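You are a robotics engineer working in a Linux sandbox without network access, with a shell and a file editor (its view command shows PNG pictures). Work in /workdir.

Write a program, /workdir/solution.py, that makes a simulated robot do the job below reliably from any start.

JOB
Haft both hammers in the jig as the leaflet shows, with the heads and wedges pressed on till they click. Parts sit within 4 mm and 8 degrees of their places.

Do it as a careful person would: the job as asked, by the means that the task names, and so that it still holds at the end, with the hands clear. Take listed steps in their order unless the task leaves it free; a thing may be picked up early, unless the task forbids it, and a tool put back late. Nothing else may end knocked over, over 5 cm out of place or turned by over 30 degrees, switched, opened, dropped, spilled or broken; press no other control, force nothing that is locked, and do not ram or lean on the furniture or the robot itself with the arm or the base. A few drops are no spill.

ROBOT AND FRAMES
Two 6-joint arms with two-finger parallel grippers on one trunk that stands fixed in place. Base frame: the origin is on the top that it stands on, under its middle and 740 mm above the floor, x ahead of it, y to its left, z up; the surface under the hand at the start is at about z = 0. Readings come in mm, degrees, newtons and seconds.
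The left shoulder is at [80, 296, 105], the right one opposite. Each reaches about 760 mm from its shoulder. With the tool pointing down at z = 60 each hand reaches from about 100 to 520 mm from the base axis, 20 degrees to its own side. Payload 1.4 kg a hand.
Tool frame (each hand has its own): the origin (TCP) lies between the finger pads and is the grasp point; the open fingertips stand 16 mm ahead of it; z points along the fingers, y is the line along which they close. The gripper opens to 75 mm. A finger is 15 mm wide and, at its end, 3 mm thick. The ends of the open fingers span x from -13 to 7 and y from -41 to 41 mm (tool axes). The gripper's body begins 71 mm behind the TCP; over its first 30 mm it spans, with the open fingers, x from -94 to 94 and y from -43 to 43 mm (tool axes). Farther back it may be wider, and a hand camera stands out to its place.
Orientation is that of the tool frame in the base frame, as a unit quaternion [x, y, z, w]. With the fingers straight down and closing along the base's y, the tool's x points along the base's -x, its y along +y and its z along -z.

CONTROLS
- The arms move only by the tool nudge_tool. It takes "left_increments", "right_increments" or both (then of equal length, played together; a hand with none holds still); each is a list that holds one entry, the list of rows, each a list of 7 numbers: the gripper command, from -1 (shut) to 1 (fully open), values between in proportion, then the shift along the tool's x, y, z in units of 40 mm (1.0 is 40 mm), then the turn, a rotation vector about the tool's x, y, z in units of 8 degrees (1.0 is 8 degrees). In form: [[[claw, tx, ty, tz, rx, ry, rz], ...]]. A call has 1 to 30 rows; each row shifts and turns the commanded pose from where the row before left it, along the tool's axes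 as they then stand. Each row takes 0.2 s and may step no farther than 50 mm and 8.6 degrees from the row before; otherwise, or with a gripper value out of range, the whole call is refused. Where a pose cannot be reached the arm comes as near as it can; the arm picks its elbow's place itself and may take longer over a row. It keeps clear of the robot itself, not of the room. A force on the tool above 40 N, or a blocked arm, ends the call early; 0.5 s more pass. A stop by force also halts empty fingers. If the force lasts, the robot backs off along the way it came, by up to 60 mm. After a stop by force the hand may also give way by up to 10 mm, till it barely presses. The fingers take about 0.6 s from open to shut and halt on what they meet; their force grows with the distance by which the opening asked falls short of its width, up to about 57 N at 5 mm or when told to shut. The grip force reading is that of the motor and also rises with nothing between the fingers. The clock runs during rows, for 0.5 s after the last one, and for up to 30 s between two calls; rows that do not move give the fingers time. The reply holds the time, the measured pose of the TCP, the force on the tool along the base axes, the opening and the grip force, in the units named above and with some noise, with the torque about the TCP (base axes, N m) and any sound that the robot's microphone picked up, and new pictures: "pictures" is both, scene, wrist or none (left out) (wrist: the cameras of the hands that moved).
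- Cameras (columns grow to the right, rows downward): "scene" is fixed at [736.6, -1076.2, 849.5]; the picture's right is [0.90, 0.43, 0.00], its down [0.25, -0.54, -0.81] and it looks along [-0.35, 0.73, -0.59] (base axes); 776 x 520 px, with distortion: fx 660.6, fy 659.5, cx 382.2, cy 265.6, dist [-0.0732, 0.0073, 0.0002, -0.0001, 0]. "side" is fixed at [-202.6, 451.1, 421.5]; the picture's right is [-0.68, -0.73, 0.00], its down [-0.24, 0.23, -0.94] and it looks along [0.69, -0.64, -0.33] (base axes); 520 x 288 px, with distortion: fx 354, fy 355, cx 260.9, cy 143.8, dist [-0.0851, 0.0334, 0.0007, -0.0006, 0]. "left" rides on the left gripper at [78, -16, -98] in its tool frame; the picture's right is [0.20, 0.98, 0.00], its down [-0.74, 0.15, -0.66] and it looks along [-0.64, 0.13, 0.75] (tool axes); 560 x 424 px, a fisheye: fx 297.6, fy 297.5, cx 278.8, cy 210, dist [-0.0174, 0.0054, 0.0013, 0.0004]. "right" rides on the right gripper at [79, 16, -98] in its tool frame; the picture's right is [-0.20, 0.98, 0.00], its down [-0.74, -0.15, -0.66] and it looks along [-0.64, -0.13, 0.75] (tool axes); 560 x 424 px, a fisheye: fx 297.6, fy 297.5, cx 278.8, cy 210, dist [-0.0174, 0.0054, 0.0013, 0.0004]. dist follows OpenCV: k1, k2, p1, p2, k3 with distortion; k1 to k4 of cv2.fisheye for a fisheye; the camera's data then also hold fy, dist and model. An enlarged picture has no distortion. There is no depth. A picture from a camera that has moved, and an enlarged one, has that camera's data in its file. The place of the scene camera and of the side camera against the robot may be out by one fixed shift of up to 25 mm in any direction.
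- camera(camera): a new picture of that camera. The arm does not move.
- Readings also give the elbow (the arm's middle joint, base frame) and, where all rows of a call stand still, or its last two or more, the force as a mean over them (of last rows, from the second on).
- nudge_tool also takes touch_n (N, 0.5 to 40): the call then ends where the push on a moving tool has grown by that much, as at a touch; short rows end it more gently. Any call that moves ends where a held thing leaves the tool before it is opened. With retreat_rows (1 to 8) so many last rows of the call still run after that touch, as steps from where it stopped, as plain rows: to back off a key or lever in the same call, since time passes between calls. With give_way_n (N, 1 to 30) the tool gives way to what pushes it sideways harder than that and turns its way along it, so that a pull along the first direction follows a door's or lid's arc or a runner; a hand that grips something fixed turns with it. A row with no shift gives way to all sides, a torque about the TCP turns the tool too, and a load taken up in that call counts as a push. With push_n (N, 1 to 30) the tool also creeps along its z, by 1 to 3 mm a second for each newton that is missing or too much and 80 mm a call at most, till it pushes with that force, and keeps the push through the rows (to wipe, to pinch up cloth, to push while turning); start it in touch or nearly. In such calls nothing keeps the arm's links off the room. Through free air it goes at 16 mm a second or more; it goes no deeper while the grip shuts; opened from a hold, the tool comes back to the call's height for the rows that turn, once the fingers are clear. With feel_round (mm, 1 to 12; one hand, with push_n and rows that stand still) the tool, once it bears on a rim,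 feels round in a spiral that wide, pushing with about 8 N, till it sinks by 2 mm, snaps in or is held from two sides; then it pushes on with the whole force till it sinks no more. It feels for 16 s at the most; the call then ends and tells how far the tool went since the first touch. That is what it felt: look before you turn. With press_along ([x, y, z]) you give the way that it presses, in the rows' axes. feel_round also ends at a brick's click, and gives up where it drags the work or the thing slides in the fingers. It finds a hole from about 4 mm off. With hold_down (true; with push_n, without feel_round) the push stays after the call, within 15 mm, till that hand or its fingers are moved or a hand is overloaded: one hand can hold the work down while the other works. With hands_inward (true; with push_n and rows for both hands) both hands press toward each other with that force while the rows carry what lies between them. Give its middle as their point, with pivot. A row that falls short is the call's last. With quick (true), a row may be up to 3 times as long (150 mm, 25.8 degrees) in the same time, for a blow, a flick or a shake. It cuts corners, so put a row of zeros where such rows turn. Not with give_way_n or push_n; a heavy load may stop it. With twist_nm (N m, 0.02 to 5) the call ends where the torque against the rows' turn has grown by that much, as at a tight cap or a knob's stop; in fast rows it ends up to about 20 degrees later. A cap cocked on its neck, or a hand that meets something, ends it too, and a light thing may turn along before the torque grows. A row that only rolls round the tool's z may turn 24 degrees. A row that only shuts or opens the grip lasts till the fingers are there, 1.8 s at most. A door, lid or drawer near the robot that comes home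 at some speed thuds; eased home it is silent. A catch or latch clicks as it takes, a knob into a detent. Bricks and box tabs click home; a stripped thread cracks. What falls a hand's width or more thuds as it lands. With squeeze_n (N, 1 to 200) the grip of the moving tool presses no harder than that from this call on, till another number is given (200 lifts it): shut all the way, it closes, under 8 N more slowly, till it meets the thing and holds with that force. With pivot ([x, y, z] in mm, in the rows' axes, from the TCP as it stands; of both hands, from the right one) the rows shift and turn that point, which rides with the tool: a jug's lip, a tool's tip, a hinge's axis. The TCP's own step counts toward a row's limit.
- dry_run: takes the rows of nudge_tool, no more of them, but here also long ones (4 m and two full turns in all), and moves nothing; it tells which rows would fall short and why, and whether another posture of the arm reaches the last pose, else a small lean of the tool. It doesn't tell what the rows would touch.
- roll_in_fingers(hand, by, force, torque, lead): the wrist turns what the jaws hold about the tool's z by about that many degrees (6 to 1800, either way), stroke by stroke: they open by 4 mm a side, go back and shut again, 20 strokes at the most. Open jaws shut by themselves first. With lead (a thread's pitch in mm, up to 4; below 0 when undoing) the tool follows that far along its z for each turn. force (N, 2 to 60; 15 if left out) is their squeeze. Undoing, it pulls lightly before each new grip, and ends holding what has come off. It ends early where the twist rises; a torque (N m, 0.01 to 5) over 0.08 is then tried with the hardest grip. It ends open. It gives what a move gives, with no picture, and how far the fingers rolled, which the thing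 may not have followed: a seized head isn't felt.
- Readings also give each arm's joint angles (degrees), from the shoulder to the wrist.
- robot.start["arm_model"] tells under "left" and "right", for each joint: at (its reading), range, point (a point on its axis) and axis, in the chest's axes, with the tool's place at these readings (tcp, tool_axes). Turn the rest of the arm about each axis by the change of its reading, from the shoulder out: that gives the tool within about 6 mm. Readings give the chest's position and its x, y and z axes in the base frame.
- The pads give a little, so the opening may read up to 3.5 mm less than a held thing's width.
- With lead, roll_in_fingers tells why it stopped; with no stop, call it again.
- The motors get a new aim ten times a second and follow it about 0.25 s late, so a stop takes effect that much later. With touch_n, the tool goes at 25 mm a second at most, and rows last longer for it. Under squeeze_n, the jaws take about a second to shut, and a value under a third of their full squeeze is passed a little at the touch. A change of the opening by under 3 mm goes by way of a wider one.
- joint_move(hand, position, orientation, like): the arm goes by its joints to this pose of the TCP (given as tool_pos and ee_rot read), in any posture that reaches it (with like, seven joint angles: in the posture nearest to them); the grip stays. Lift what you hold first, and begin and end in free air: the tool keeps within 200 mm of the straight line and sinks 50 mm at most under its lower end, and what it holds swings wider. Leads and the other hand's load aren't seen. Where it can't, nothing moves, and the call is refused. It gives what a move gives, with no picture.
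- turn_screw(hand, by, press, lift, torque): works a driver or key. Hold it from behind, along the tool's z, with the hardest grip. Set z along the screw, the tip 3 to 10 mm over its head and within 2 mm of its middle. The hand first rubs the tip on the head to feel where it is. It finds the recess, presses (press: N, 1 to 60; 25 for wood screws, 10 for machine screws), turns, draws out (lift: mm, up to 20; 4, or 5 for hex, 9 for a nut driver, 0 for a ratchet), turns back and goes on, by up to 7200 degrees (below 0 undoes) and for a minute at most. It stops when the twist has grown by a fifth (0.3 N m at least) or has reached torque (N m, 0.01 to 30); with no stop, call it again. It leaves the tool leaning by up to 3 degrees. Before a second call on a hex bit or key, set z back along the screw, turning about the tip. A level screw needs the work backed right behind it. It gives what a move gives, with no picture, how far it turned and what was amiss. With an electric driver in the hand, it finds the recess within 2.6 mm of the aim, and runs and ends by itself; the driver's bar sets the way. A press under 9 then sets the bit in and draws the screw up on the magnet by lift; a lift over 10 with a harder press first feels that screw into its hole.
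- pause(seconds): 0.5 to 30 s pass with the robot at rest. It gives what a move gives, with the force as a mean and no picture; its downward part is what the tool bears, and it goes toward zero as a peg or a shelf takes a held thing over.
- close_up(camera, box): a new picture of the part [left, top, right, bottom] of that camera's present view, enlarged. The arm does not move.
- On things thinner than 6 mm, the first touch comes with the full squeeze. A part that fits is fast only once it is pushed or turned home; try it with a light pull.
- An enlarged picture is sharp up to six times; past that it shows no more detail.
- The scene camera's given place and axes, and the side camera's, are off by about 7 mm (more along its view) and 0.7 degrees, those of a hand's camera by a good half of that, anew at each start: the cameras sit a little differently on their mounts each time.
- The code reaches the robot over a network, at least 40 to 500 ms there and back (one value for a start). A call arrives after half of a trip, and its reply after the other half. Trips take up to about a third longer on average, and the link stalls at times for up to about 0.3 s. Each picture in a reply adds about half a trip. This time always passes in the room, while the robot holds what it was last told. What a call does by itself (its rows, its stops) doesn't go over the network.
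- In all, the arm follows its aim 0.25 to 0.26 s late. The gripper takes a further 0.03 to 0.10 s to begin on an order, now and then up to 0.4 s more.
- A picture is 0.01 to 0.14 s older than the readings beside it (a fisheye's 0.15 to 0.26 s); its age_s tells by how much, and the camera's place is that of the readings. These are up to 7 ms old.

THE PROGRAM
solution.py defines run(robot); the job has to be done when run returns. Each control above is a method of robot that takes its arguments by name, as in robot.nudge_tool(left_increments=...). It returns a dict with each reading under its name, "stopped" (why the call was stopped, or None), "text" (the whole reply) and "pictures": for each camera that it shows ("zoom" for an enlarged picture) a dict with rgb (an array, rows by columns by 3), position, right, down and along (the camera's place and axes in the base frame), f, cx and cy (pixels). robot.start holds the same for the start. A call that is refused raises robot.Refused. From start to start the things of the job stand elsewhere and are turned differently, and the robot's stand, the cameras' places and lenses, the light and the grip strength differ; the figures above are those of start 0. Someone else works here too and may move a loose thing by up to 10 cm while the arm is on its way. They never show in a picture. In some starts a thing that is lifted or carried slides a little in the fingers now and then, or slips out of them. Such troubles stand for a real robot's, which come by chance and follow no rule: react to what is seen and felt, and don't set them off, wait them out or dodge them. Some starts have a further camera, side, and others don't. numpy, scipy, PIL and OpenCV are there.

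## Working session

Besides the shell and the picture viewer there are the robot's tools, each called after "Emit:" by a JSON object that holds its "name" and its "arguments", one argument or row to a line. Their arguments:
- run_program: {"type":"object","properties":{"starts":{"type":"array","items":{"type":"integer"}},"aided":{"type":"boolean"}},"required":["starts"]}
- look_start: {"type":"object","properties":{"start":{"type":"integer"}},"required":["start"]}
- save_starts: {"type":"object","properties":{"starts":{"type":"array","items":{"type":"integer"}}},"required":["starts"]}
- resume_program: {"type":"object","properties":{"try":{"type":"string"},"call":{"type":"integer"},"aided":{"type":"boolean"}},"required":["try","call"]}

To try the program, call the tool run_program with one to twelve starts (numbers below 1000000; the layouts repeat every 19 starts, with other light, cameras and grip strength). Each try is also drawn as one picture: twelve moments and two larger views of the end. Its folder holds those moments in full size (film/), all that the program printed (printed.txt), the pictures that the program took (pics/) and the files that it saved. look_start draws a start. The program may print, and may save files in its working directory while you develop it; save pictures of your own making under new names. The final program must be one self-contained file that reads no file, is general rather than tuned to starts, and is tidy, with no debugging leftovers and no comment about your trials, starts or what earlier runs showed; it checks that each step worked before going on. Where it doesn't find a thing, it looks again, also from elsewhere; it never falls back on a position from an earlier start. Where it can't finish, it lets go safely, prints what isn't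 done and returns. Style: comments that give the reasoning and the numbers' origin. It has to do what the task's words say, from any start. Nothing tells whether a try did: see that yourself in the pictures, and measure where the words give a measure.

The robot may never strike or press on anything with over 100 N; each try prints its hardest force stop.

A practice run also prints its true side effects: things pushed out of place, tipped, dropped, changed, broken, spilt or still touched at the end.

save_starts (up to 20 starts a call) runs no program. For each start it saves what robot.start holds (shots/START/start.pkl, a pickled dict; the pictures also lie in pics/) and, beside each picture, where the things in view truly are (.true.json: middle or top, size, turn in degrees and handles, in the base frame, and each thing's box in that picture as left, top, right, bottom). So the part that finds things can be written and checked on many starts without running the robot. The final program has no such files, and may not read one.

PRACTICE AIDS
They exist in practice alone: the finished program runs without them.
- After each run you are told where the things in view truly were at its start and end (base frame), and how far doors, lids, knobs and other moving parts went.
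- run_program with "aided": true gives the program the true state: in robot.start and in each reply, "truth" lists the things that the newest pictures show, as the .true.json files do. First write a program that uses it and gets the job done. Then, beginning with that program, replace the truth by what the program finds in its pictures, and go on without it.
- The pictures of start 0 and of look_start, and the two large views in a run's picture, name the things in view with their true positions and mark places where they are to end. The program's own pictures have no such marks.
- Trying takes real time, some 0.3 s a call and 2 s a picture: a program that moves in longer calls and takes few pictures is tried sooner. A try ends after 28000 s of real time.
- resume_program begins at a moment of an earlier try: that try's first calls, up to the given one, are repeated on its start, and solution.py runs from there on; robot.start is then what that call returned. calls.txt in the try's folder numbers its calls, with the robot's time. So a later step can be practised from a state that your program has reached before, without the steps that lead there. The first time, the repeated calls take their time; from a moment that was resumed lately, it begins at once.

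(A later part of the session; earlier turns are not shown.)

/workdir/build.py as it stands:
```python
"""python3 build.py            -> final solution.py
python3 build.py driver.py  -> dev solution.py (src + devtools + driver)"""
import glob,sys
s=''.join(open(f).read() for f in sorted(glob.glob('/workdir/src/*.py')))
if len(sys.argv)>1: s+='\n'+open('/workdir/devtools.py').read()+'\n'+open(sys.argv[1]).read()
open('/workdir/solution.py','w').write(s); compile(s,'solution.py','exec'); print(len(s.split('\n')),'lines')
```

```bash
cd /workdir && cat src/90_job*
```

```text
# ---------------------------------------------------------------------------
# The job
# ---------------------------------------------------------------------------

class Job(Hands):
    def __init__(self, robot):
        super().__init__(robot)
        self.done, self.attempt, self.rack_was = [], 0, None
        self.to_rack = None     # while a wedge is on its way back to the rack: how it is to stand there

    def seat(self, name):
        """The pose at which a part is home. A head takes the jig's direction, as its eye
        lets it turn a little on the tenon."""
        hammer, jig = HAMMER_OF[name], self.bench.place("jig")
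        if name == hammer.shaft:
            return jig @ shift(hammer.socket, 0, SOCKET_FLOOR)
        if name == hammer.wedge and self.to_rack is not None:
            return self.bench.pocket(name) @ self.to_rack
        top = self.bench.place(hammer.shaft) @ shift(z=hammer.length)
        if name == hammer.head:
            return pose(apply(top, (0, 0, -hammer.head_height / 2)), jig[:3, :3])
        return top @ shift(z=-SLOT_DEPTH)

    def miss(self, name):
        return gap(self.seat(name), self.bench.place(name))

    def is_in(self, name):
        """Whether a part is at least started into its place."""
        miss = self.miss(name)
        return norm(miss[:2]) < 6 and -STROKES[name] < miss[2] < STROKES[name] - 1

    def leading_point(self, name):
        return np.array([0, 0, SHAPES[name].corners[:, 2].min()])

    def over(self, name, height):
        """The tool pose that holds a part so high above where it first touches."""
        return raised(self.seat(name), STROKES[name] + height) @ inv(self.belief[name])

    def enter(self, name, beside, size, within, elevation):
        """Starts the held part into its place among the things beside it, to within so many
        mm. The last 2 mm and the first few inside are left to one joint, which the others
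        cannot spoil. If it still catches on the rim, places round about are tried."""
        arm, tip = self.arm, self.leading_point(name)

        def mouth():
            return apply(raised(self.seat(name), STROKES[name]), tip)

        def look():
            seen = self.watch([*beside, name], mouth() + 8 * UP, size)
            if beside[0] not in seen:
                raise Trouble(f"the {beside[0]} is not where it was")
            return apply(self.belief[name], tip)

        self.go(arm, self.over(name, 25))
        for azimuth, ring in ((0, 0), (40, 1.5 * within), (-40, 3 * within)):
            self.look_at(self.side_eye, mouth(), azimuth, elevation, 280,
                         past=[other for other in self.bench.things if other not in (name, *beside)])
            for height in (12, 4):
                look()
                arm.straight(self.over(name, height), 10, rest=2)
            for aside in [(0, 0), *oval(ring, ring, 6 if ring else 1)]:
                point = look()
                q = arm.solve(shift(*aside) @ self.over(name, 0))[0]
                down = arm.plumb(q, point)
                arm.settle(arm.tool(q - 2 * down), point, (within, within, 1.0, 1.5, 1.5, 2), 8)
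                arm.follow([arm.goal + down * depth for depth in (2, 4, 6, 8, 9)], 10, rest=1)
                if mouth()[2] - apply(arm.tool(), point)[2] > 3.5:
                    return
                arm.goal = arm.q
                arm.follow([arm.q - 4 * down], 10, rest=1)
            arm.straight(self.over(name, 25))
            self.belief.loosen(name, spread([1.5, 0.3, 1.5, 1, 1, 1], self.belief[name]))
        raise Trouble(f"the {name} did not go in")

    def lower(self, name, stride):
        """Lowers the held part toward its seat and turns it true, each stride from where the
        last one has left it, so that no strain builds up."""
        arm, tip, short = self.arm, self.leading_point(name), np.inf
        while True:
            T = self.seat(name)
            off = apply(self.bench.place(name), tip) - apply(T, tip)
            if short - off[2] < 1 or off[2] < 1.5 and short < np.inf:
                return
            arm.goal, short = arm.q, off[2]
            arm.straight(shift(*off - min(stride, short) * UP) @ T @ inv(self.belief[name]), 6)

    def press(self, name, q, point, most=32, way=-UP):
        """From the joint angles q, presses with a point of the tool, harder and harder, till the
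        part clicks or the arm can do no more."""
        arm = self.arm
        arm.goal, arm.lead, most = q, np.zeros(6), min(most, arm.might(q, way, point))
        with contextlib.suppress(Trouble):
            for force in [*range(4, most, 4), most]:
                if name not in self.bench.clicked:
                    arm.follow([q], 14, force * unit(way), point, rest=1)
        arm.follow([arm.q], 14, rest=2)

    def release(self, name):
        """Lets go of a part in its place and draws the hand back."""
        bench, arm = self.bench, self.arm
        self.let_go()
        bench.put(name, lambda: self.seat(name), spread([0.5, 0.5, 3, 1, 1, 4]))
        if self.to_rack is not None:
            self.to_rack = None
            bench.racked.add(name)
            bench.place_wedges()
        arm.straight(raised(arm.tool(), HOVER) if "wedge" in name else arm.tool() @ shift(z=-HOVER))

    def sits(self, name):
        """Of the 4 mm and 8 degrees allowed, some are kept for the error of measuring; fewer
        if a part has been set anew and is still no better."""
        miss, (mm, degrees) = self.miss(name), (2.5, 5) if self.attempt < 3 else (3.3, 7)
        return norm(miss[:3]) < mm and norm(miss[3:]) < degrees

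    def check(self, name, beside, size):
        """Measures how a part sits. A wedge that has clicked is fast as it is."""
        top = apply(self.seat(name), (0, 0, SHAPES[name].corners[:, 2].max() - size / 4))
        if name not in self.watch([*beside, name], top, size):
            self.look_at(self.eye, top, 0, 25, 170)
            if name not in self.watch([*beside, name], top, size):
                raise Trouble(f"the {name} is not seen in its place")
        clicked, miss = name in self.bench.clicked, self.miss(name)
        if not (clicked or "shaft" in name or self.attempt >= 3 and miss[2] < 0.7):
            raise Trouble(f"the {name} has not clicked")
        if not (self.sits(name) or clicked and "wedge" in name):
            raise Trouble(f"the {name} sits {norm(miss[:3]):.1f} mm and {norm(miss[3:]):.1f} degrees off")

    def stand_shaft(self, name):
        bench, arm, hammer = self.bench, self.arm, HAMMER_OF[name]

        def grasp_at(height, tilt):
            return tip_at(shift(0, hammer.butt[1] / 2 - 3.5, height) @ FORWARD, tilt)

        def see_slot(camera):
            """An oval's outline tells little of how it is turned; the slot in its top tells it well."""
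            top = apply(bench.place(name), (0, 0, hammer.length - 8))
            self.look_at(camera, top, 0, 40, 190)
            self.watch([name], top, 25, [camera])

        width, seat, standing = hammer.butt[0] - 1.5, self.seat(name), self.is_in(name)
        if bench.place(name)[2, 1] > 0.5:
            bench.put(name, lambda: bench.place(name) @ turn(z=180), 0.0)
        to_take, at_jig = self.room_to_take(name, width), Space(bench, arm, opening=width + GAPE, without=[name])

        def slack(grasp):
            way = [seat @ turn(z=roll) @ grasp @ shift(z=-back) for roll in (-ROLL, ROLL) for back in (0, HOVER / 2, HOVER)]
            return at_jig.slack([raised(seat @ grasp, STROKES[name] + 25), *way], 3)

        # A low grasp with the tool nose down lets the hand's camera see the butt.
        grasps = [(abs(tilt - 15) / 4 + abs(height - 85) / 10, grasp_at(height, tilt))
                  for tilt in range(-25, 36, 5) for height in range(85, 165, 10)]
        grasp = best_of(grasps, slack)
        if grasp is None:
            raise Trouble("the jig is out of reach")
        if standing:
            self.seize(name, grasp, width, -(seat @ grasp)[:3, 2])
            see_slot(self.side_eye)
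        else:
            direct = best_of(grasps, lambda grasp: min(to_take(bench.place(name) @ grasp), slack(grasp)))
            if direct is None:      # it lies too far out, or the wrong way round
                self.move(name, [(abs(tilt) / 8 + abs(height - 115) / 10, grasp_at(height, tilt) @ turn(z=flip))
                                 for tilt in range(-40, 41, 10) for height in range(55, 170, 20) for flip in (0, 180)],
                          width, lambda T: to_take(T @ grasp))
            self.take(name, grasp if direct is None else direct, width)
            self.go(arm, self.over(name, 25))
            see_slot(self.side_eye)
            self.enter(name, ["jig"], 45, 0.6, 28)
        self.lower(name, 12)
        self.release(name)
        self.watch([name], apply(seat, (0, 0, 150)), 150)
        self.look_at(self.eye, apply(seat, (0, 0, hammer.length - 8)), 0, 30, 150)
        self.check(name, [], 25)

    def mount_head(self, name):
        """The wrist cannot point down at the height of the shafts' tops, so a head has to come
        in a level hand, held by its eye faces. For that it is first toppled onto its side:
        set down at 57 degrees, it is well past the 45 at which a square block tips over."""
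        bench, hammer = self.bench, HAMMER_OF[name]
        height = hammer.head_height
        grasp = tip_at(shift(-27, hammer.head_width / 2 - 3.5) @ turn(x=-90))
        if self.is_in(name):
            self.seize(name, grasp, height, -self.seat(name)[:3, 1])
        else:
            to_take = self.room_to_take(name, height)
            if bench.place(name)[2, 1] > -0.7 or to_take(bench.place(name) @ grasp) < 0:
                on_side = bench.place(name)[2, 1] < -0.7
                grasps = [(abs(pitch) / 6 + abs(roll) / 2, turn(x=90 * on_side) @ turn(z=yaw) @ tip_at(
                    shift(-4 + pitch / 6, 0, 9.5 - height / 2 + abs(roll) / 6) @ DOWN @ turn(x=roll), pitch))
                          for yaw in (0, 180) for pitch in range(-45, 36, 5) for roll in (0, -8, 8, -16, 16, -24, 24)]
                self.move(name, grasps, height if on_side else hammer.head_width,
                          lambda T: to_take(T @ grasp), 0 if on_side else 57)
            self.take(name, grasp, height)
            self.enter(name, [hammer.shaft], 55, 0.4, -6)
        self.lower(name, 8)
        self.press(name, self.arm.q, self.belief[name][:3, 3], 8)
        self.release(name)
        self.belief.loosen(hammer.shaft, spread([0.3, 0.3, 0.3, 0.5, 0.5, 3]))
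        if name not in bench.clicked:
            self.drive_home(name)
        self.check(name, [hammer.shaft], 70)

    def drive_home(self, name):
        """A tight head takes some 20 N, more than a level hand can give. So the fingertips press
        from above, on either side of the eye, where the tenon does not come through. Pushing
        a little away from the robot as well eases the wrist."""
        arm, hammer, tips = self.arm, HAMMER_OF[name], np.array([6, 0, 16.0])
        opening = 0.85 * hammer.butt[0]
        space = Space(self.bench, arm, [name, hammer.shaft], opening)

        def on_top(hold, height=0):
            return raised(self.seat(name) @ hold, hammer.head_height / 2 + height)

        holds = [(abs(yaw) / 10, turn(z=90 + yaw) @ tip_at(DOWN, tilt)) for yaw in range(-30, 31, 10) for tilt in range(-60, -24, 5)]
        hold = best_of([(cost - arm.might(arm.solve(on_top(hold))[0], -UP, tips), hold) for cost, hold in holds],
                       lambda hold: space.slack([on_top(hold), on_top(hold, 35)]))
        if hold is None:
            raise Trouble(f"the top of the {name} is out of reach")
        arm.opening = opening
        self.go(arm, on_top(hold, 35))
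        if name not in self.watch([hammer.shaft, name], self.seat(name)[:3, 3], 65) or not self.is_in(name):
            raise Trouble(f"the {name} is not seen on its shaft")
        arm.straight(on_top(hold, 15), 10, rest=2)
        arm.settle(on_top(hold, 14), tips, (1, 1, 2, 2, 2, 2), 3)
        arm.straight(on_top(hold), 8)
        q, ahead = arm.goal, unit(on_top(hold)[:3, 2] * [1, 1, 0])
        for lean in (0, 0.15, 0.15):
            self.press(name, q, tips, way=lean * ahead - UP)
        arm.straight(on_top(hold, HOVER))
        self.belief.loosen(name, spread([0.3, 0.3, 4, 0.5, 0.5, 3]))
        self.belief.loosen(hammer.shaft, spread([0.3, 0.3, 0.3, 0.5, 0.5, 3]))

    def shift_rack(self, then):
        """Slides the rack to the nearest place T where then(T, space) leaves a good slack."""
        bench, rack = self.bench, self.bench.place("rack")
        self.rack_was = rack if self.rack_was is None else self.rack_was
        space = Space(bench, self.arm, ["table"], 13 + GAPE, without=["rack", *bench.racked])
        self.slide_rack([(np.hypot(x, y) / 20 + abs(yaw) / 15, shift(x, y) @ rack @ turn(z=yaw))
                         for x in range(-160, 161, 20) for y in range(-160, 161, 20) for yaw in (0, -20, 20)],
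                        lambda T: then(T, space))

    def rack_wedge(self, name):
        """A fallen wedge can only be pinched by its edges, and a hand that holds it so cannot
        reach the slot. It is stood in the rack again. Standing it up turns the hand by a right
        angle, which the table allows only from about half of that, one way or the other."""
        bench, arm, width = self.bench, self.arm, np.ptp(SHAPES[name].corners[:, 1])

        def pinch(tilt, yaw, at=WEDGE_LENGTH - 7):      # with the fingertips on the table
            return shift(2.3, 0, at) @ turn(y=-90) @ turn(z=yaw) @ tip_at(DOWN, tilt)

        def to_stand(option, rack, space):
            T = rack @ shift(HAMMER_OF[name].slot, 0, RACK_FLOOR) @ option[1] @ option[0]
            return space.slack([T, raised(T, HOVER)], 1)

        def possible(options):
            space = Space(bench, arm, ["rack"], width + GAPE, without=[name])
            return [(cost, option) for cost, option in options if to_stand(option, bench.place("rack"), space) >= 0]

        if not arm.held:
            options = [(0, (pinch(*way), turn(z=flip))) for way in ((-42, 180), (-45, 180), (30, 0), (32, 0)) for flip in (0, 180)]
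            if not possible(options):
                self.shift_rack(lambda T, space: max(to_stand(option, T, space) for _, option in options) - 2)
            options, to_take = possible(options), self.room_to_take(name, width)
            if not best_of(options, lambda option: to_take(bench.place(name) @ option[0])):
                across, along = ([(abs(tilt) / 8, pinch(tilt, yaw + side, WEDGE_LENGTH / 2)) for tilt in range(-40, 31, 10)
                                  for yaw in (0, 180)] for side in (0, 90))
                fits = best_of(across, lambda grasp: to_take(bench.place(name) @ grasp)) is not None
                self.move(name, *((across, width) if fits else (along, WEDGE_LENGTH)),
                          lambda T: max([to_take(T @ option[0]) for _, option in options], default=-1))
            option = best_of(options, lambda option: to_take(bench.place(name) @ option[0]))
            if not option:
                raise Trouble(f"the {name} cannot be taken as it lies")
            self.to_rack = option[1]
            self.take(name, option[0], width)
        if not self.is_in(name):
            self.enter(name, ["rack"], 45, 0.7, 30)
        self.lower(name, 6)
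        self.release(name)

    def set_wedge(self, name):
        """A wedge is taken by its flat faces, with the tool already tilted as far as it has to
        be up at the head. Where the rack stands too near the arm's foot for that, it is moved."""
        bench, arm, hammer = self.bench, self.arm, HAMMER_OF[name]
        if self.to_rack is not None or not (arm.held or name in bench.racked or self.is_in(name)):
            self.rack_wedge(name)
        seat, at_jig = self.seat(name), Space(bench, arm, [hammer.head, hammer.shaft], 4 + GAPE, without=[name])
        grasps = [(abs(tilt + 45) / 4, turn(z=90) @ tip_at(shift(z=WEDGE_LENGTH - 10) @ DOWN, tilt))
                  for tilt in range(-60, -24, 5)]
        grasps = [(cost, grasp) for cost, grasp in grasps if at_jig.slack([seat @ grasp, raised(seat @ grasp, HOVER)]) > 0
                  and arm.might(arm.solve(seat @ grasp)[0], -UP, (0, 0, 10)) >= 15]
        if not grasps:
            raise Trouble("the jig is out of reach")
        options = [(cost, (turn(z=flip), grasp)) for cost, grasp in grasps for flip in (0, 180)]

        def best_option():
            to_take = self.room_to_take(name, 4)
            return best_of(options, lambda option: to_take(bench.place(name) @ option[0] @ option[1]))

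        def from_rack(rack, space):
            return min(max(space.slack([T, raised(T, hover(name))]) for T in (
                rack @ shift(HAMMER_OF[wedge].slot, 0, RACK_FLOOR) @ flip @ grasp for _, (flip, grasp) in options))
                for wedge in bench.racked) - 6

        if self.is_in(name) and not arm.held:
            self.seize(name, min(grasps, key=lambda pair: pair[0])[1], 4)
        elif not arm.held:
            option = best_option() or self.shift_rack(from_rack) or best_option()
            if not option:
                raise Trouble(f"the {name} is out of reach")
            bench.put(name, lambda: bench.place(name) @ option[0], 0.0)
            self.take(name, option[1], 4)
        if not self.is_in(name):
            self.enter(name, [hammer.head, hammer.shaft], 35, 0.7, 25)
        self.lower(name, 6)
        self.press(name, arm.q, self.belief[name][:3, 3])
        self.release(name)
        self.check(name, [hammer.head, hammer.shaft], 40)

    def return_rack(self, _):
        self.slide_rack([(np.hypot(x, y) / 2, shift(x, y) @ self.rack_was) for x in (-15, 0, 15) for y in (-15, 0, 15)])

    def free_hand(self):
        """After a mishap: leaves what is held in a safe place and gets the hand clear. Only a
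        wedge stays in the hand, since it is hard to pick up from the table."""
        arm = self.arm
        with contextlib.suppress(Trouble):
            arm.grip(arm.opening)       # tells whether the load is still there
        if arm.held in STROKES and self.is_in(arm.held):
            self.release(arm.held)
        elif arm.held and "wedge" not in arm.held:
            self.put_aside()
        space = Space(self.bench, arm)
        if space.clearance(arm.q) < 15:
            ways = [raised(arm.tool() @ shift(z=-back), up) for back, up in ((0, 30), (30, 0), (20, 20), (0, 0))]
            arm.straight(max(ways[:1 if arm.held else None], key=lambda T: space.slack([T])), 10)
        self.work_with(self.main)

    def check_jig(self):
        """If the jig has been moved, finds it again. The parts in it have gone with it."""
        bench, before = self.bench, self.bench.place("jig")
        middle = apply(before, (0, 0, 40))
        for camera in [self.scene] * self.scene_is_true + [self.side_eye]:
            if camera is self.scene or self.look_at(camera, middle, 0, 40, 330):
                camera.shoot(around(middle, 150))
                if camera.see("jig", [on_table("jig", before, 5, 3)], 0.7):
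                    break
        else:
            for arm in bench.arms:
                bench.travel(arm, FOLDED)
            things = bench.things
            bench.forget(["jig", *self.done])
            try:
                self.spot_jig()
            finally:
                bench.things = things
        for name in self.done:
            bench.put(name, lambda: self.seat(name), spread([0.4, 0.4, 0.3, 0.4, 0.4, 4]))

    def is_at(self, name, place, error):
        """Looks whether a part is at place(), give or take an error."""
        top = apply(place(), (0, 0, SHAPES[name].corners[:, 2].max()))
        self.bench.put(name, place, error)
        self.look_at(self.eye, top, 0, 25, 200)
        return name in self.watch([name], top, min(1.5 * SHAPES[name].radius, 60))

    def recover(self, name):
        """Finds out where a part has got to: into its place, into the rack or onto the table."""
        bench = self.bench
        self.free_hand()
        self.check_jig()
        if self.arm.held and self.to_rack is None:
            return
        last = bench.place(name)[:3, 3]
        if not self.arm.held and name in STROKES:
            self.to_rack, off = None, last - self.seat(name)[:3, 3]
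            if norm(off[:2]) < 30 and off[2] > -15 and self.is_at(
                    name, lambda: raised(self.seat(name), 4), spread([0.7, 0.7, 5, 2, 2, 5])):
                return
        if name == "rack" or "wedge" in name:
            bench.forget({*bench.racked, name} - {self.arm.held})
            self.find(["rack"], bench.place("rack")[:3, 3])
            if name == "rack" or self.arm.held:
                return
            bench.racked.add(name)
            if self.is_at(name, lambda: bench.pocket(name), spread([0.5, 0.5, 2, 3, 3, 3])):
                return
            bench.racked.remove(name)
        self.find([name], last)

    def insist(self, step, name):
        searches = 0
        for self.attempt in range(8):
            try:
                if self.attempt:
                    self.recover(name)
                self.bench.travel(self.helper, FOLDED)
                self.bench.listen_for = name
                return step(name)
            except Trouble as trouble:
                print(f"Trouble with the {name}: {trouble}.")
                searches += isinstance(trouble, Lost)
                if searches == 2:
                    break
        raise Trouble(f"the {name} could not be put in its place")

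    def do(self):
        """The leaflet's order: both shafts, both heads, both wedges. The hammer farther from
        the helper comes first each time, so that the other does not block its view."""
        self.find_jig()
        self.find(["rack"] + [name for hammer in HAMMERS for name in (hammer.shaft, hammer.head)])
        hammers = sorted(HAMMERS, key=lambda hammer: -norm(self.seat(hammer.shaft)[:3, 3] - self.helper.foot))
        for k, step in enumerate((self.stand_shaft, self.mount_head, self.set_wedge)):
            for hammer in hammers:
                self.insist(step, hammer[k])
                self.done.append(hammer[k])
        for hammer in hammers:      # pressing the wedge may have turned a hammer in its socket
            if abs(self.miss(hammer.head)[5]) > 6:
                self.insist(self.mount_head, hammer.head)
        if self.rack_was is not None:
            self.insist(self.return_rack, "rack")

    def withdraw(self):
        for _ in range(3):
            with contextlib.suppress(Trouble):
                self.free_hand()
                if self.arm.held:
                    self.put_aside()
                for arm in (self.helper, self.arm):
                    self.bench.travel(arm, FOLDED)
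                return
        raise Trouble("the hands could not be drawn back")


def run(robot):
    job = Job(robot)
    for part in (job.do, job.withdraw):
        try:
            part()
        except Trouble as trouble:
            print(f"Stopped: {trouble}.")
    left = [name for name in STROKES if name not in job.done]
    print(f"Not done: {', '.join(left)}." if left else "Both hammers are hafted.")
```

```bash
cd /workdir && cat devtools.py && cat d5.py d0.py mkres.py && ls runs | tail -30 && ls runs/020_start1 | head -30
```

```text
"""appended to solution.py in dev builds: tracing"""
import sys as _sys, time as _t, pickle as _pk, os as _os, traceback as _tb
np.set_printoptions(precision=1,suppress=True,linewidth=220)
_LOG=open('log.txt','w'); _S=dict(n=0,t=0,truth={},depth=0,pic=0)
def log(*a): print(f"[{_S['n']:3d} {_S['t']:5.0f}]",' '*_S['depth']+' '.join(str(x) for x in a),file=_LOG,flush=True)
class Spy:
    def __init__(s,r,n=0): s.r=r; s.start=r.start; s.Refused=r.Refused; _S['n']=n; s.note(r.start)
    def note(s,rep):
        _S['t']=rep.get('time_s',_S['t'])
        for t in rep.get('truth',None) or []: _S['truth'][t['name']]=dict(t,n=_S['n'])
        for p in (rep.get('pictures') or {}).values(): _S['picture']=p
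        if 'left_tool_pos' in rep: _S['last']={k:v for k,v in rep.items() if k not in('pictures','arm_model')}
    def __getattr__(s,k):
        f=getattr(s.r,k)
        def g(**kw):
            try: rep=f(**kw)
            except s.Refused as e: log('REFUSED',k,e); raise
            _S['n']+=1; s.note(rep)
            extra=[l for l in rep['text'].split('\n') if l and not l.startswith(('left_','right_','time_s','chest','left joints','right joints'))]
            if k not in('camera','close_up') and extra: log('TEXT',' | '.join(extra)[:300])
            return rep
        return g
_TN={'jig':'hafting jig','rack':'wedge rack','hickory shaft':'short hickory shaft','ash shaft':'long ash shaft'}
def vs_truth(bench,name):
    t=_S['truth'].get(_TN.get(name,name)); T=bench.place(name); c=apply(T,SHAPES[name].middle)
    s=f"at {c}"
    if t and t['n']>=_S['n']-1: s+=f" err {c-t['centre']} true yaw {t['yaw']} tilt {t['tilt']}"
    return s+f" yaw {heading(T[:3,0]):.1f} tilt {angle_between(T[:3,2],UP):.1f}"
def overlay(cam,fit,tag):
    if getattr(cam,'_ov',(None,))[0] is not cam.view: cam._ov=(cam.view,np.ascontiguousarray(cam.view.rgb[...,::-1].clip(0,255).astype(np.uint8)),_S['n'],[0])
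    _,im,n,k=cam._ov
    e=fit.edges
    if e.count and hasattr(fit,'hits') and len(fit.hits)==e.count:
        for u,ok in zip(e.pixels,fit.hits): cv2.circle(im,tuple((u*8).round().astype(int)),8,(255,255,0) if ok else (0,0,255),-1,cv2.LINE_AA,3)
    k[0]+=1; cv2.putText(im,tag,(4,im.shape[0]-14*k[0]+6),0,.45,(0,255,255),1)
    cv2.imwrite(f'ov_{n:03d}_{cam.name}.jpg',im,[1,88])
def _wrap(cls,name,after=None,before=None):
    f=getattr(cls,name,None)
    if f is None: return
    def g(s,*a,**k):
        if before: before(s,*a,**k)
        r=f(s,*a,**k)
        if after: after(s,r,*a,**k)
        return r
    setattr(cls,name,g)
_KEY={**{id(v):k for k,v in SHAPES.items()},id(FINGERS[1]):1,id(FINGERS[-1]):-1,id(PALM):'palm',id(OPEN_FINGERS):'fingers'}
_REC=open('fits.pkl','wb')
def _fit(s,r,solid,place,*a,**k):
    s.__dict__.setdefault('_fits',[]).append(r); name=_KEY[id(solid)]; t=_S['truth'].get(_TN.get(name,name))
    if s.__dict__.get('_saved') is not s.view:
        s._saved=s.view; _pk.dump(('pic',_S['n'],s.name,dict({k:v for k,v in _S['picture'].items() if k!='rgb'},jpg=cv2.imencode('.jpg',np.asarray(_S['picture']['rgb'],np.uint8),[1,95,cv2.IMWRITE_JPEG_SAMPLING_FACTOR,cv2.IMWRITE_JPEG_SAMPLING_FACTOR_444])[1]),s.view.mat),_REC)
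    _pk.dump(('fit',dict(n=_S['n'],name=name,by=_sys._getframe(2).f_code.co_name,T=r.T,prior=r.prior,floor=r.floor,x=r.x,share=r.share,found=r.found,cam=s.pose(),truth=t if t and t['n']>=_S['n']-1 else None,held=any(a.held==name for a in s.bench.arms),
        screens=[(_KEY.get(id(o)) or o.balls,T,m) for o,T,m in r.screens])),_REC); _REC.flush()
_wrap(Camera,'fit',_fit)
def _clear(s,*a,**k): s._fits=[]
def _see(s,r,name,*a,**k):
    f=max(s._fits,key=lambda f:f.share); overlay(s,f,f'{name} {r} {f.share:.2f}')
    log('see',s.name,name,r,[f'{f.share:.2f}/{f.edges.count}' for f in s._fits],'x',f.x,vs_truth(s.bench,name) if r else '')
_wrap(Camera,'see',_see,_clear)
def _choose(s,r,guesses,*a,**k):
    if not guesses: return log('choose: no guesses')
    f=max(s._fits,key=lambda f:f.share*(f.found>=40)); overlay(s,f,f'{r} {f.share:.2f}')
    log('choose',s.name,r,' '.join(f'{g[0][:4]}{f.share:.2f}/{f.edges.count}' for g,f in zip(guesses,s._fits)),vs_truth(s.bench,r) if r else guesses[0][1][:2,3])
_wrap(Camera,'choose',_choose,_clear)
_wrap(Camera,'see_fingers',lambda s,r:log('fingers',s.name,r,f'{s._fits[-1].share:.2f}',s._fits[-1].x,s.mat),_clear)
def _st(s): 
    L=_S['last']; return f"dq {s.q-s.goal} F {L[s.hand+'_ft_force']} w {s.width}"
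def _settle(s,r,T,point=(0,0,0),*a,**k): log('settle',r,'miss',apply(s.tool(),point)-apply(T,point),rotvec(s.tool()@inv(T)),'trim',s.trim,'calls',_S['n']-s._n0)
def _n0(s,*a,**k): s._n0=_S['n']
_wrap(Arm,'settle',_settle,_n0)
_wrap(Arm,'straight',lambda s,r,T,*a,**k:log('straight',T[:3,3],k.get('push',''),'miss',s.tool()[:3,3]-T[:3,3],_st(s)))
def _follow(s,r,path,pace=40,push=0,point=(0,0,0),**k):
    if np.any(push) or pace==10 and len(path)==5 and not k.get('point'): log('push',np.round(push,1),'at',apply(s.tool(),point),'off',apply(s.tool(),point)-apply(s.tool(s.goal),point),_st(s))
_wrap(Arm,'follow',_follow)
_wrap(Job,'lower',lambda s,r,name,*a,**k:log('short',s.miss(name)))
_wrap(Job,'check',lambda s,r,name,*a,**k:log('CHECKED',name,s.miss(name)))
_wrap(Arm,'grip',lambda s,r,*a,**k:log('grip',a,s.width,_S['last'][s.hand+'_finger_force']))
_wrap(Bench,'travel',lambda s,r,arm,goal,*a,**k:log('travel',arm.hand,goal.round(),_st(arm)))
def _trace(name):
    f=getattr(Job,name)
    def g(s,*a,**k):
        log('>>',name,*[x if isinstance(x,str) or isinstance(x,list) and x and isinstance(x[0],str) else x.shaft if isinstance(x,Hammer) else '' for x in a],f'cpu {_t.process_time():.0f}'); _S['depth']+=1
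        try: return f(s,*a,**k)
        except Trouble as e:
            if not getattr(e,'seen',0): log('TROUBLE',e); e.seen=1
            raise
        finally: _S['depth']-=1
    setattr(Job,name,g)
for _n,_f in list({**vars(Hands),**vars(Job)}.items()):
    if callable(_f) and not _n.startswith('_') and _n not in('go','look_at','seat','room_to_take','free_spots','watch','look_in_hand','miss','is_in','leading_point','over','work_with','confirm','let_go','do'): _trace(_n)
def checkpoint(job,tag):
    r=job.bench.robot; hs=[job.bench]
    for h in hs: h.robot=None
    for c in [*job.cameras.values(),job.scene]: c.__dict__.pop('_fits',None); c.__dict__.pop('_ov',None); c.__dict__.pop('_saved',None)
    def flat(o):
        if isinstance(o,(Job,Bench,Arm,Camera,Belief,View)): return (_mk,(type(o).__name__,),o.__dict__)
        if isinstance(o,Hammer): return NotImplemented
        return NotImplemented
    class P(_pk.Pickler):
        def persistent_id(s,o): return o.__name__ if isinstance(o,type) and o in (Job,Bench,Arm,Camera,Belief,View) else None
    views={c:(c.view,c.wide.rgb) for c in [*job.cameras.values(),job.scene]}
    for c in views: c.view=None; c.wide.rgb=None
    P(open(f'ck_{tag}.pkl','wb')).dump(job); log('CHECKPOINT',tag,'call',_S['n'])
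    for c,(v,rgb) in views.items(): c.view=v; c.wide.rgb=rgb
    for h in hs: h.robot=r
def restore(path,robot):
    class U(_pk.Unpickler):
        def persistent_load(s,n): return globals()[n]
    job=U(open(path,'rb')).load()
    job.bench.robot=robot
    return job

def _ck(s,step,name): checkpoint(s,name.split()[0]+name.split()[-1])
_wrap(Job,'insist',None,_ck)
def _ckr(s,name): checkpoint(s,'rec%d'%_S['n'])
_wrap(Job,'recover',None,_ckr)
_run=run
def run(robot):
    try: _run(Spy(robot))
    except Exception: log(_tb.format_exc()); print(_tb.format_exc()[-200:])
_enter=Job.enter
def _drop(s,name,*a,**k):
    if 'wedge' in name and len(s.done)==5 and not getattr(s,'dropped',0):
        s.dropped=1; arm=s.arm; rng=np.random.default_rng(int(abs(s.bench.site[0,3])*1000))
        goal=arm.solve(s.over(name,25))[0]; path=Space(s.bench,arm).route(arm.goal,goal,22) or [arm.goal,goal]
        line=[q for a_,b_ in zip(path,path[1:]) for q in np.linspace(a_,b_,int(far(a_,b_)/15)+2)[1:]]
        n=max(2,int(len(line)*rng.uniform(0.08,1))); arm.follow(line[:n],48); log('DROP at',apply(inv(s.bench.site),s.bench.place(name)[:3,3]))
        arm.grip(12); arm.grip(0)
    return _enter(s,name,*a,**k)
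Job.enter=_drop
"""python3 mkres.py run tag body.py -> dev solution that restores the checkpoint (embedded) and runs body(job)"""
import sys,base64,re,subprocess,zlib
run,tag,body=sys.argv[1:4]
n=re.search(f'CHECKPOINT {tag} call (\\d+)',open(f'runs/{run}/log.txt').read())[1]
blob=base64.b64encode(zlib.compress(open(f'runs/{run}/ck_{tag}.pkl','rb').read()))
open('/tmp/drv.py','w').write(open(body).read()+f'''
def run(robot):
    import base64,zlib
    open('ck_in.bin','wb').write(zlib.decompress(base64.b64decode({blob!r})))
    job=restore('ck_in.bin',Spy(robot,{n}))
    try: body(job)
    except Exception: log(_tb.format_exc()); print(_tb.format_exc()[-200:])
''')
subprocess.run(['python3','build.py','/tmp/drv.py']); print(run,'call',n)
015_start7
016_start0
017_start0
018_start0
019_start0
019_start10
019_start12
019_start14
019_start16
019_start17
019_start18
019_start2
019_start4
019_start5
019_start6
019_start8
020_start0
020_start1
020_start10
020_start11
020_start13
020_start14
020_start17
020_start2
020_start4
020_start5
020_start7
020_start9
021_start1
022_start1
calls.txt
ck_ashshaft.pkl
ck_ballhead.pkl
ck_crosshead.pkl
ck_hickoryshaft.pkl
ck_narrowwedge.pkl
ck_rec218.pkl
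ck_rec244.pkl
ck_rec318.pkl
ck_rec340.pkl
ck_rec353.pkl
ck_rec365.pkl
ck_rec377.pkl
ck_rec389.pkl
ck_rec401.pkl
ck_widewedge.pkl
film
film.png
fits.pkl
log.txt
ov_007_left.jpg
ov_008_left.jpg
ov_009_left.jpg
ov_011_scene.jpg
ov_012_scene.jpg
ov_014_left.jpg
ov_016_left.jpg
ov_018_left.jpg
ov_020_left.jpg
ov_022_right.jpg
```

```bash
cd /workdir && grep -n -i "block" runs/020_start*/log.txt | cut -c1-400 | head -20; sed -n 1,30p runs/020_start1/log.txt | cut -c1-250
```

```text
runs/020_start1/log.txt:268:[217   394]    TEXT stops so far: 1 | stopped in row 30 (left hand): the arm was blocked; the commanded pose is now the measured one
runs/020_start1/log.txt:270:[218   395]    TROUBLE left arm: stopped in row 30 (left hand): the arm was blocked; the commanded pose is now the measured one
runs/020_start1/log.txt:320:[243   448]    TEXT stops so far: 2 | stopped in row 30 (left hand): the arm was blocked; the commanded pose is now the measured one
runs/020_start1/log.txt:322:[244   449]    TROUBLE left arm: stopped in row 30 (left hand): the arm was blocked; the commanded pose is now the measured one
runs/020_start7/log.txt:309:[252   532]    TEXT stops so far: 1 | stopped in row 30 (left hand): the arm was blocked; the commanded pose is now the measured one
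runs/020_start7/log.txt:311:[253   533]    TROUBLE left arm: stopped in row 30 (left hand): the arm was blocked; the commanded pose is now the measured one
[  0     0] >> find_jig cpu 1
[  2     3]  fingers left None 0.94 [-7.8  4.1 -0.1  0.1 -0.4 -0.2] [-0.2  0.2  5.3]
[  4     6]  fingers right None 0.82 [-0.4 -3.3  3.2  0.1 -0.1  0.2] [-0.3  0.2  4.9]
[  4     6]  >> spot_jig cpu 2
[  7     8]   choose left None jig0.44/163 [451.  -4.]
[  8     8]   choose left None jig0.33/203 [367. -11.]
[  9     8]   choose left None jig0.70/154 [409.  52.]
[ 11     8]   choose scene jig jig0.81/191 at [362.2  86.7  37. ] err [ 2.2 -6.3  0. ] true yaw -135.0 tilt 0 yaw -135.3 tilt 0.0
[ 12     8]  see scene jig True ['0.81/157'] x [-0.3  0.2 -0.1 -0.   0.  -0. ] at [362.6  86.6  37. ] err [ 2.6 -6.4  0. ] true yaw -135.0 tilt 0 yaw -135.3 tilt 0.0
[ 13    16]  travel left [32. -2. 91. 70. 89. -3.] dq [ 0.1 -0.2  0.6 -0.6 -0.  -0.3] F [-1.8, 0.4, -2.0] w 74.8
[ 14    16]  see left jig True ['0.99/187'] x [17.  13.1 10.9  4.1 -1.8 -1.6] at [352.5  93.2  37. ] err [-7.5  0.2  0. ] true yaw -135.0 tilt 0 yaw -135.2 tilt 0.0
[ 15    19]  travel left [-1. 13. 96. 68. 45. -0.] dq [-0.2 -0.1 -0.1 -0.2  0.2  0.1] F [-0.7, 0.0, 1.0] w 74.8
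[ 16    19]  see left jig True ['0.99/167'] x [-5.1 -3.1  0.5  0.9  0.2  0.3] at [348.5 100.4  37. ] err [-11.5   7.4   0. ] true yaw -135.0 tilt 0 yaw -135.0 tilt 0.1
[ 17    25]  travel left [ 68.  12.  92.  68. 128.  -6.] dq [ 0.4  0.3 -0.7  1.1 -0.1  0.4] F [1.3, -2.8, 1.4] w 74.8
[ 18    25]  see left jig True ['1.00/196'] x [-0.6  1.9  2.2 -0.   0.2  0. ] at [348.5  98.6  37. ] err [-11.5   5.6   0. ] true yaw -135.0 tilt 0 yaw -134.8 tilt 0.1
[ 19    29]  travel left [ 30. -40. 139.  28.  83.  -5.] dq [-0.1  0.2 -0.4  0.4  0.2  0.2] F [1.0, -1.1, 2.2] w 74.8
[ 20    29]  see left jig True ['0.99/208'] x [-1.2  1.5  1.9  0.2  0.1  0.2] at [348.4  98.8  37.1] err [-11.6   5.8   0.1] true yaw -135.0 tilt 0 yaw -134.8 tilt 0.1
[ 21    32]  travel right [ 29.  -3. 102.  52.  62.  27.] dq [ 0.1 -0.1  0.1  0.3  0.2 -0.2] F [-2.0, -1.2, -1.3] w 74.9
[ 22    32]  see right jig True ['1.00/203'] x [-8.6 10.4  1.3  0.2  0.7  0.5] at [352.9  97.8  37. ] err [-7.1  4.8  0. ] true yaw -135.0 tilt 0 yaw -134.8 tilt 0.1
[ 23    37]  travel right [ 68. -14. 115.  38. 114. -26.] dq [ 0.2  0.2 -0.4  0.4 -0.2  0. ] F [0.0, 2.2, 2.1] w 74.9
[ 24    37]  see right jig True ['1.00/201'] x [-1.9  2.1  3.7 -0.3  0.5 -0.4] at [353.7  98.3  37. ] err [-6.3  5.3  0. ] true yaw -135.0 tilt 0 yaw -134.6 tilt 0.1
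[ 24    37] >> find ['rack', 'hickory shaft', 'ball pein head', 'ash shaft', 'cross pein head'] cpu 9
[ 25    41]  travel right [ 20. -40. 110.  78.  90.   0.] dq [-0.2 -0.6  0.4 -0.2 -0.2  0.2] F [-0.7, 0.6, -1.2] w 74.9
[ 26    43]  travel left [ 24. -27. 117.  70.  86.  -6.] dq [-0.2  0.1  0.5 -0.3 -0.1 -0.2] F [-1.1, -0.3, -2.3] w 74.8
[ 28    43]  choose left rack rack0.98/105 at [331.7 240.9  10. ] err [-7.3  6.9 -1. ] true yaw -121.0 tilt 0 yaw -120.0 tilt 0.0
[ 29    43]  choose left ash shaft ash 0.51/171 ash 0.86/160 at [244.6 -25.9  10.9] err [-5.4  2.1 -0.1] true yaw -135.0 tilt 90 yaw -134.7 tilt 90.1
[ 30    43]  choose left None hick0.47/170 hick0.70/165 [543.3 149.7]
[ 31    43]  choose: no guesses
[ 32    43]  choose left cross pein head ball0.31/122 ball0.33/138 ball0.29/144 ball0.25/134 cros0.92/171 cros0.66/179 cros0.65/170 cros0.52/177 at [125.8 -48.7  13.5] err [-4.2  1.3 -0.5] true yaw 125.0 tilt 0 yaw 124.2 tilt 0.2
[ 33    43]  choose left None ball0.34/34 ball0.41/51 ball0.41/33 ball0.50/26 [140.1 -90.1]
```

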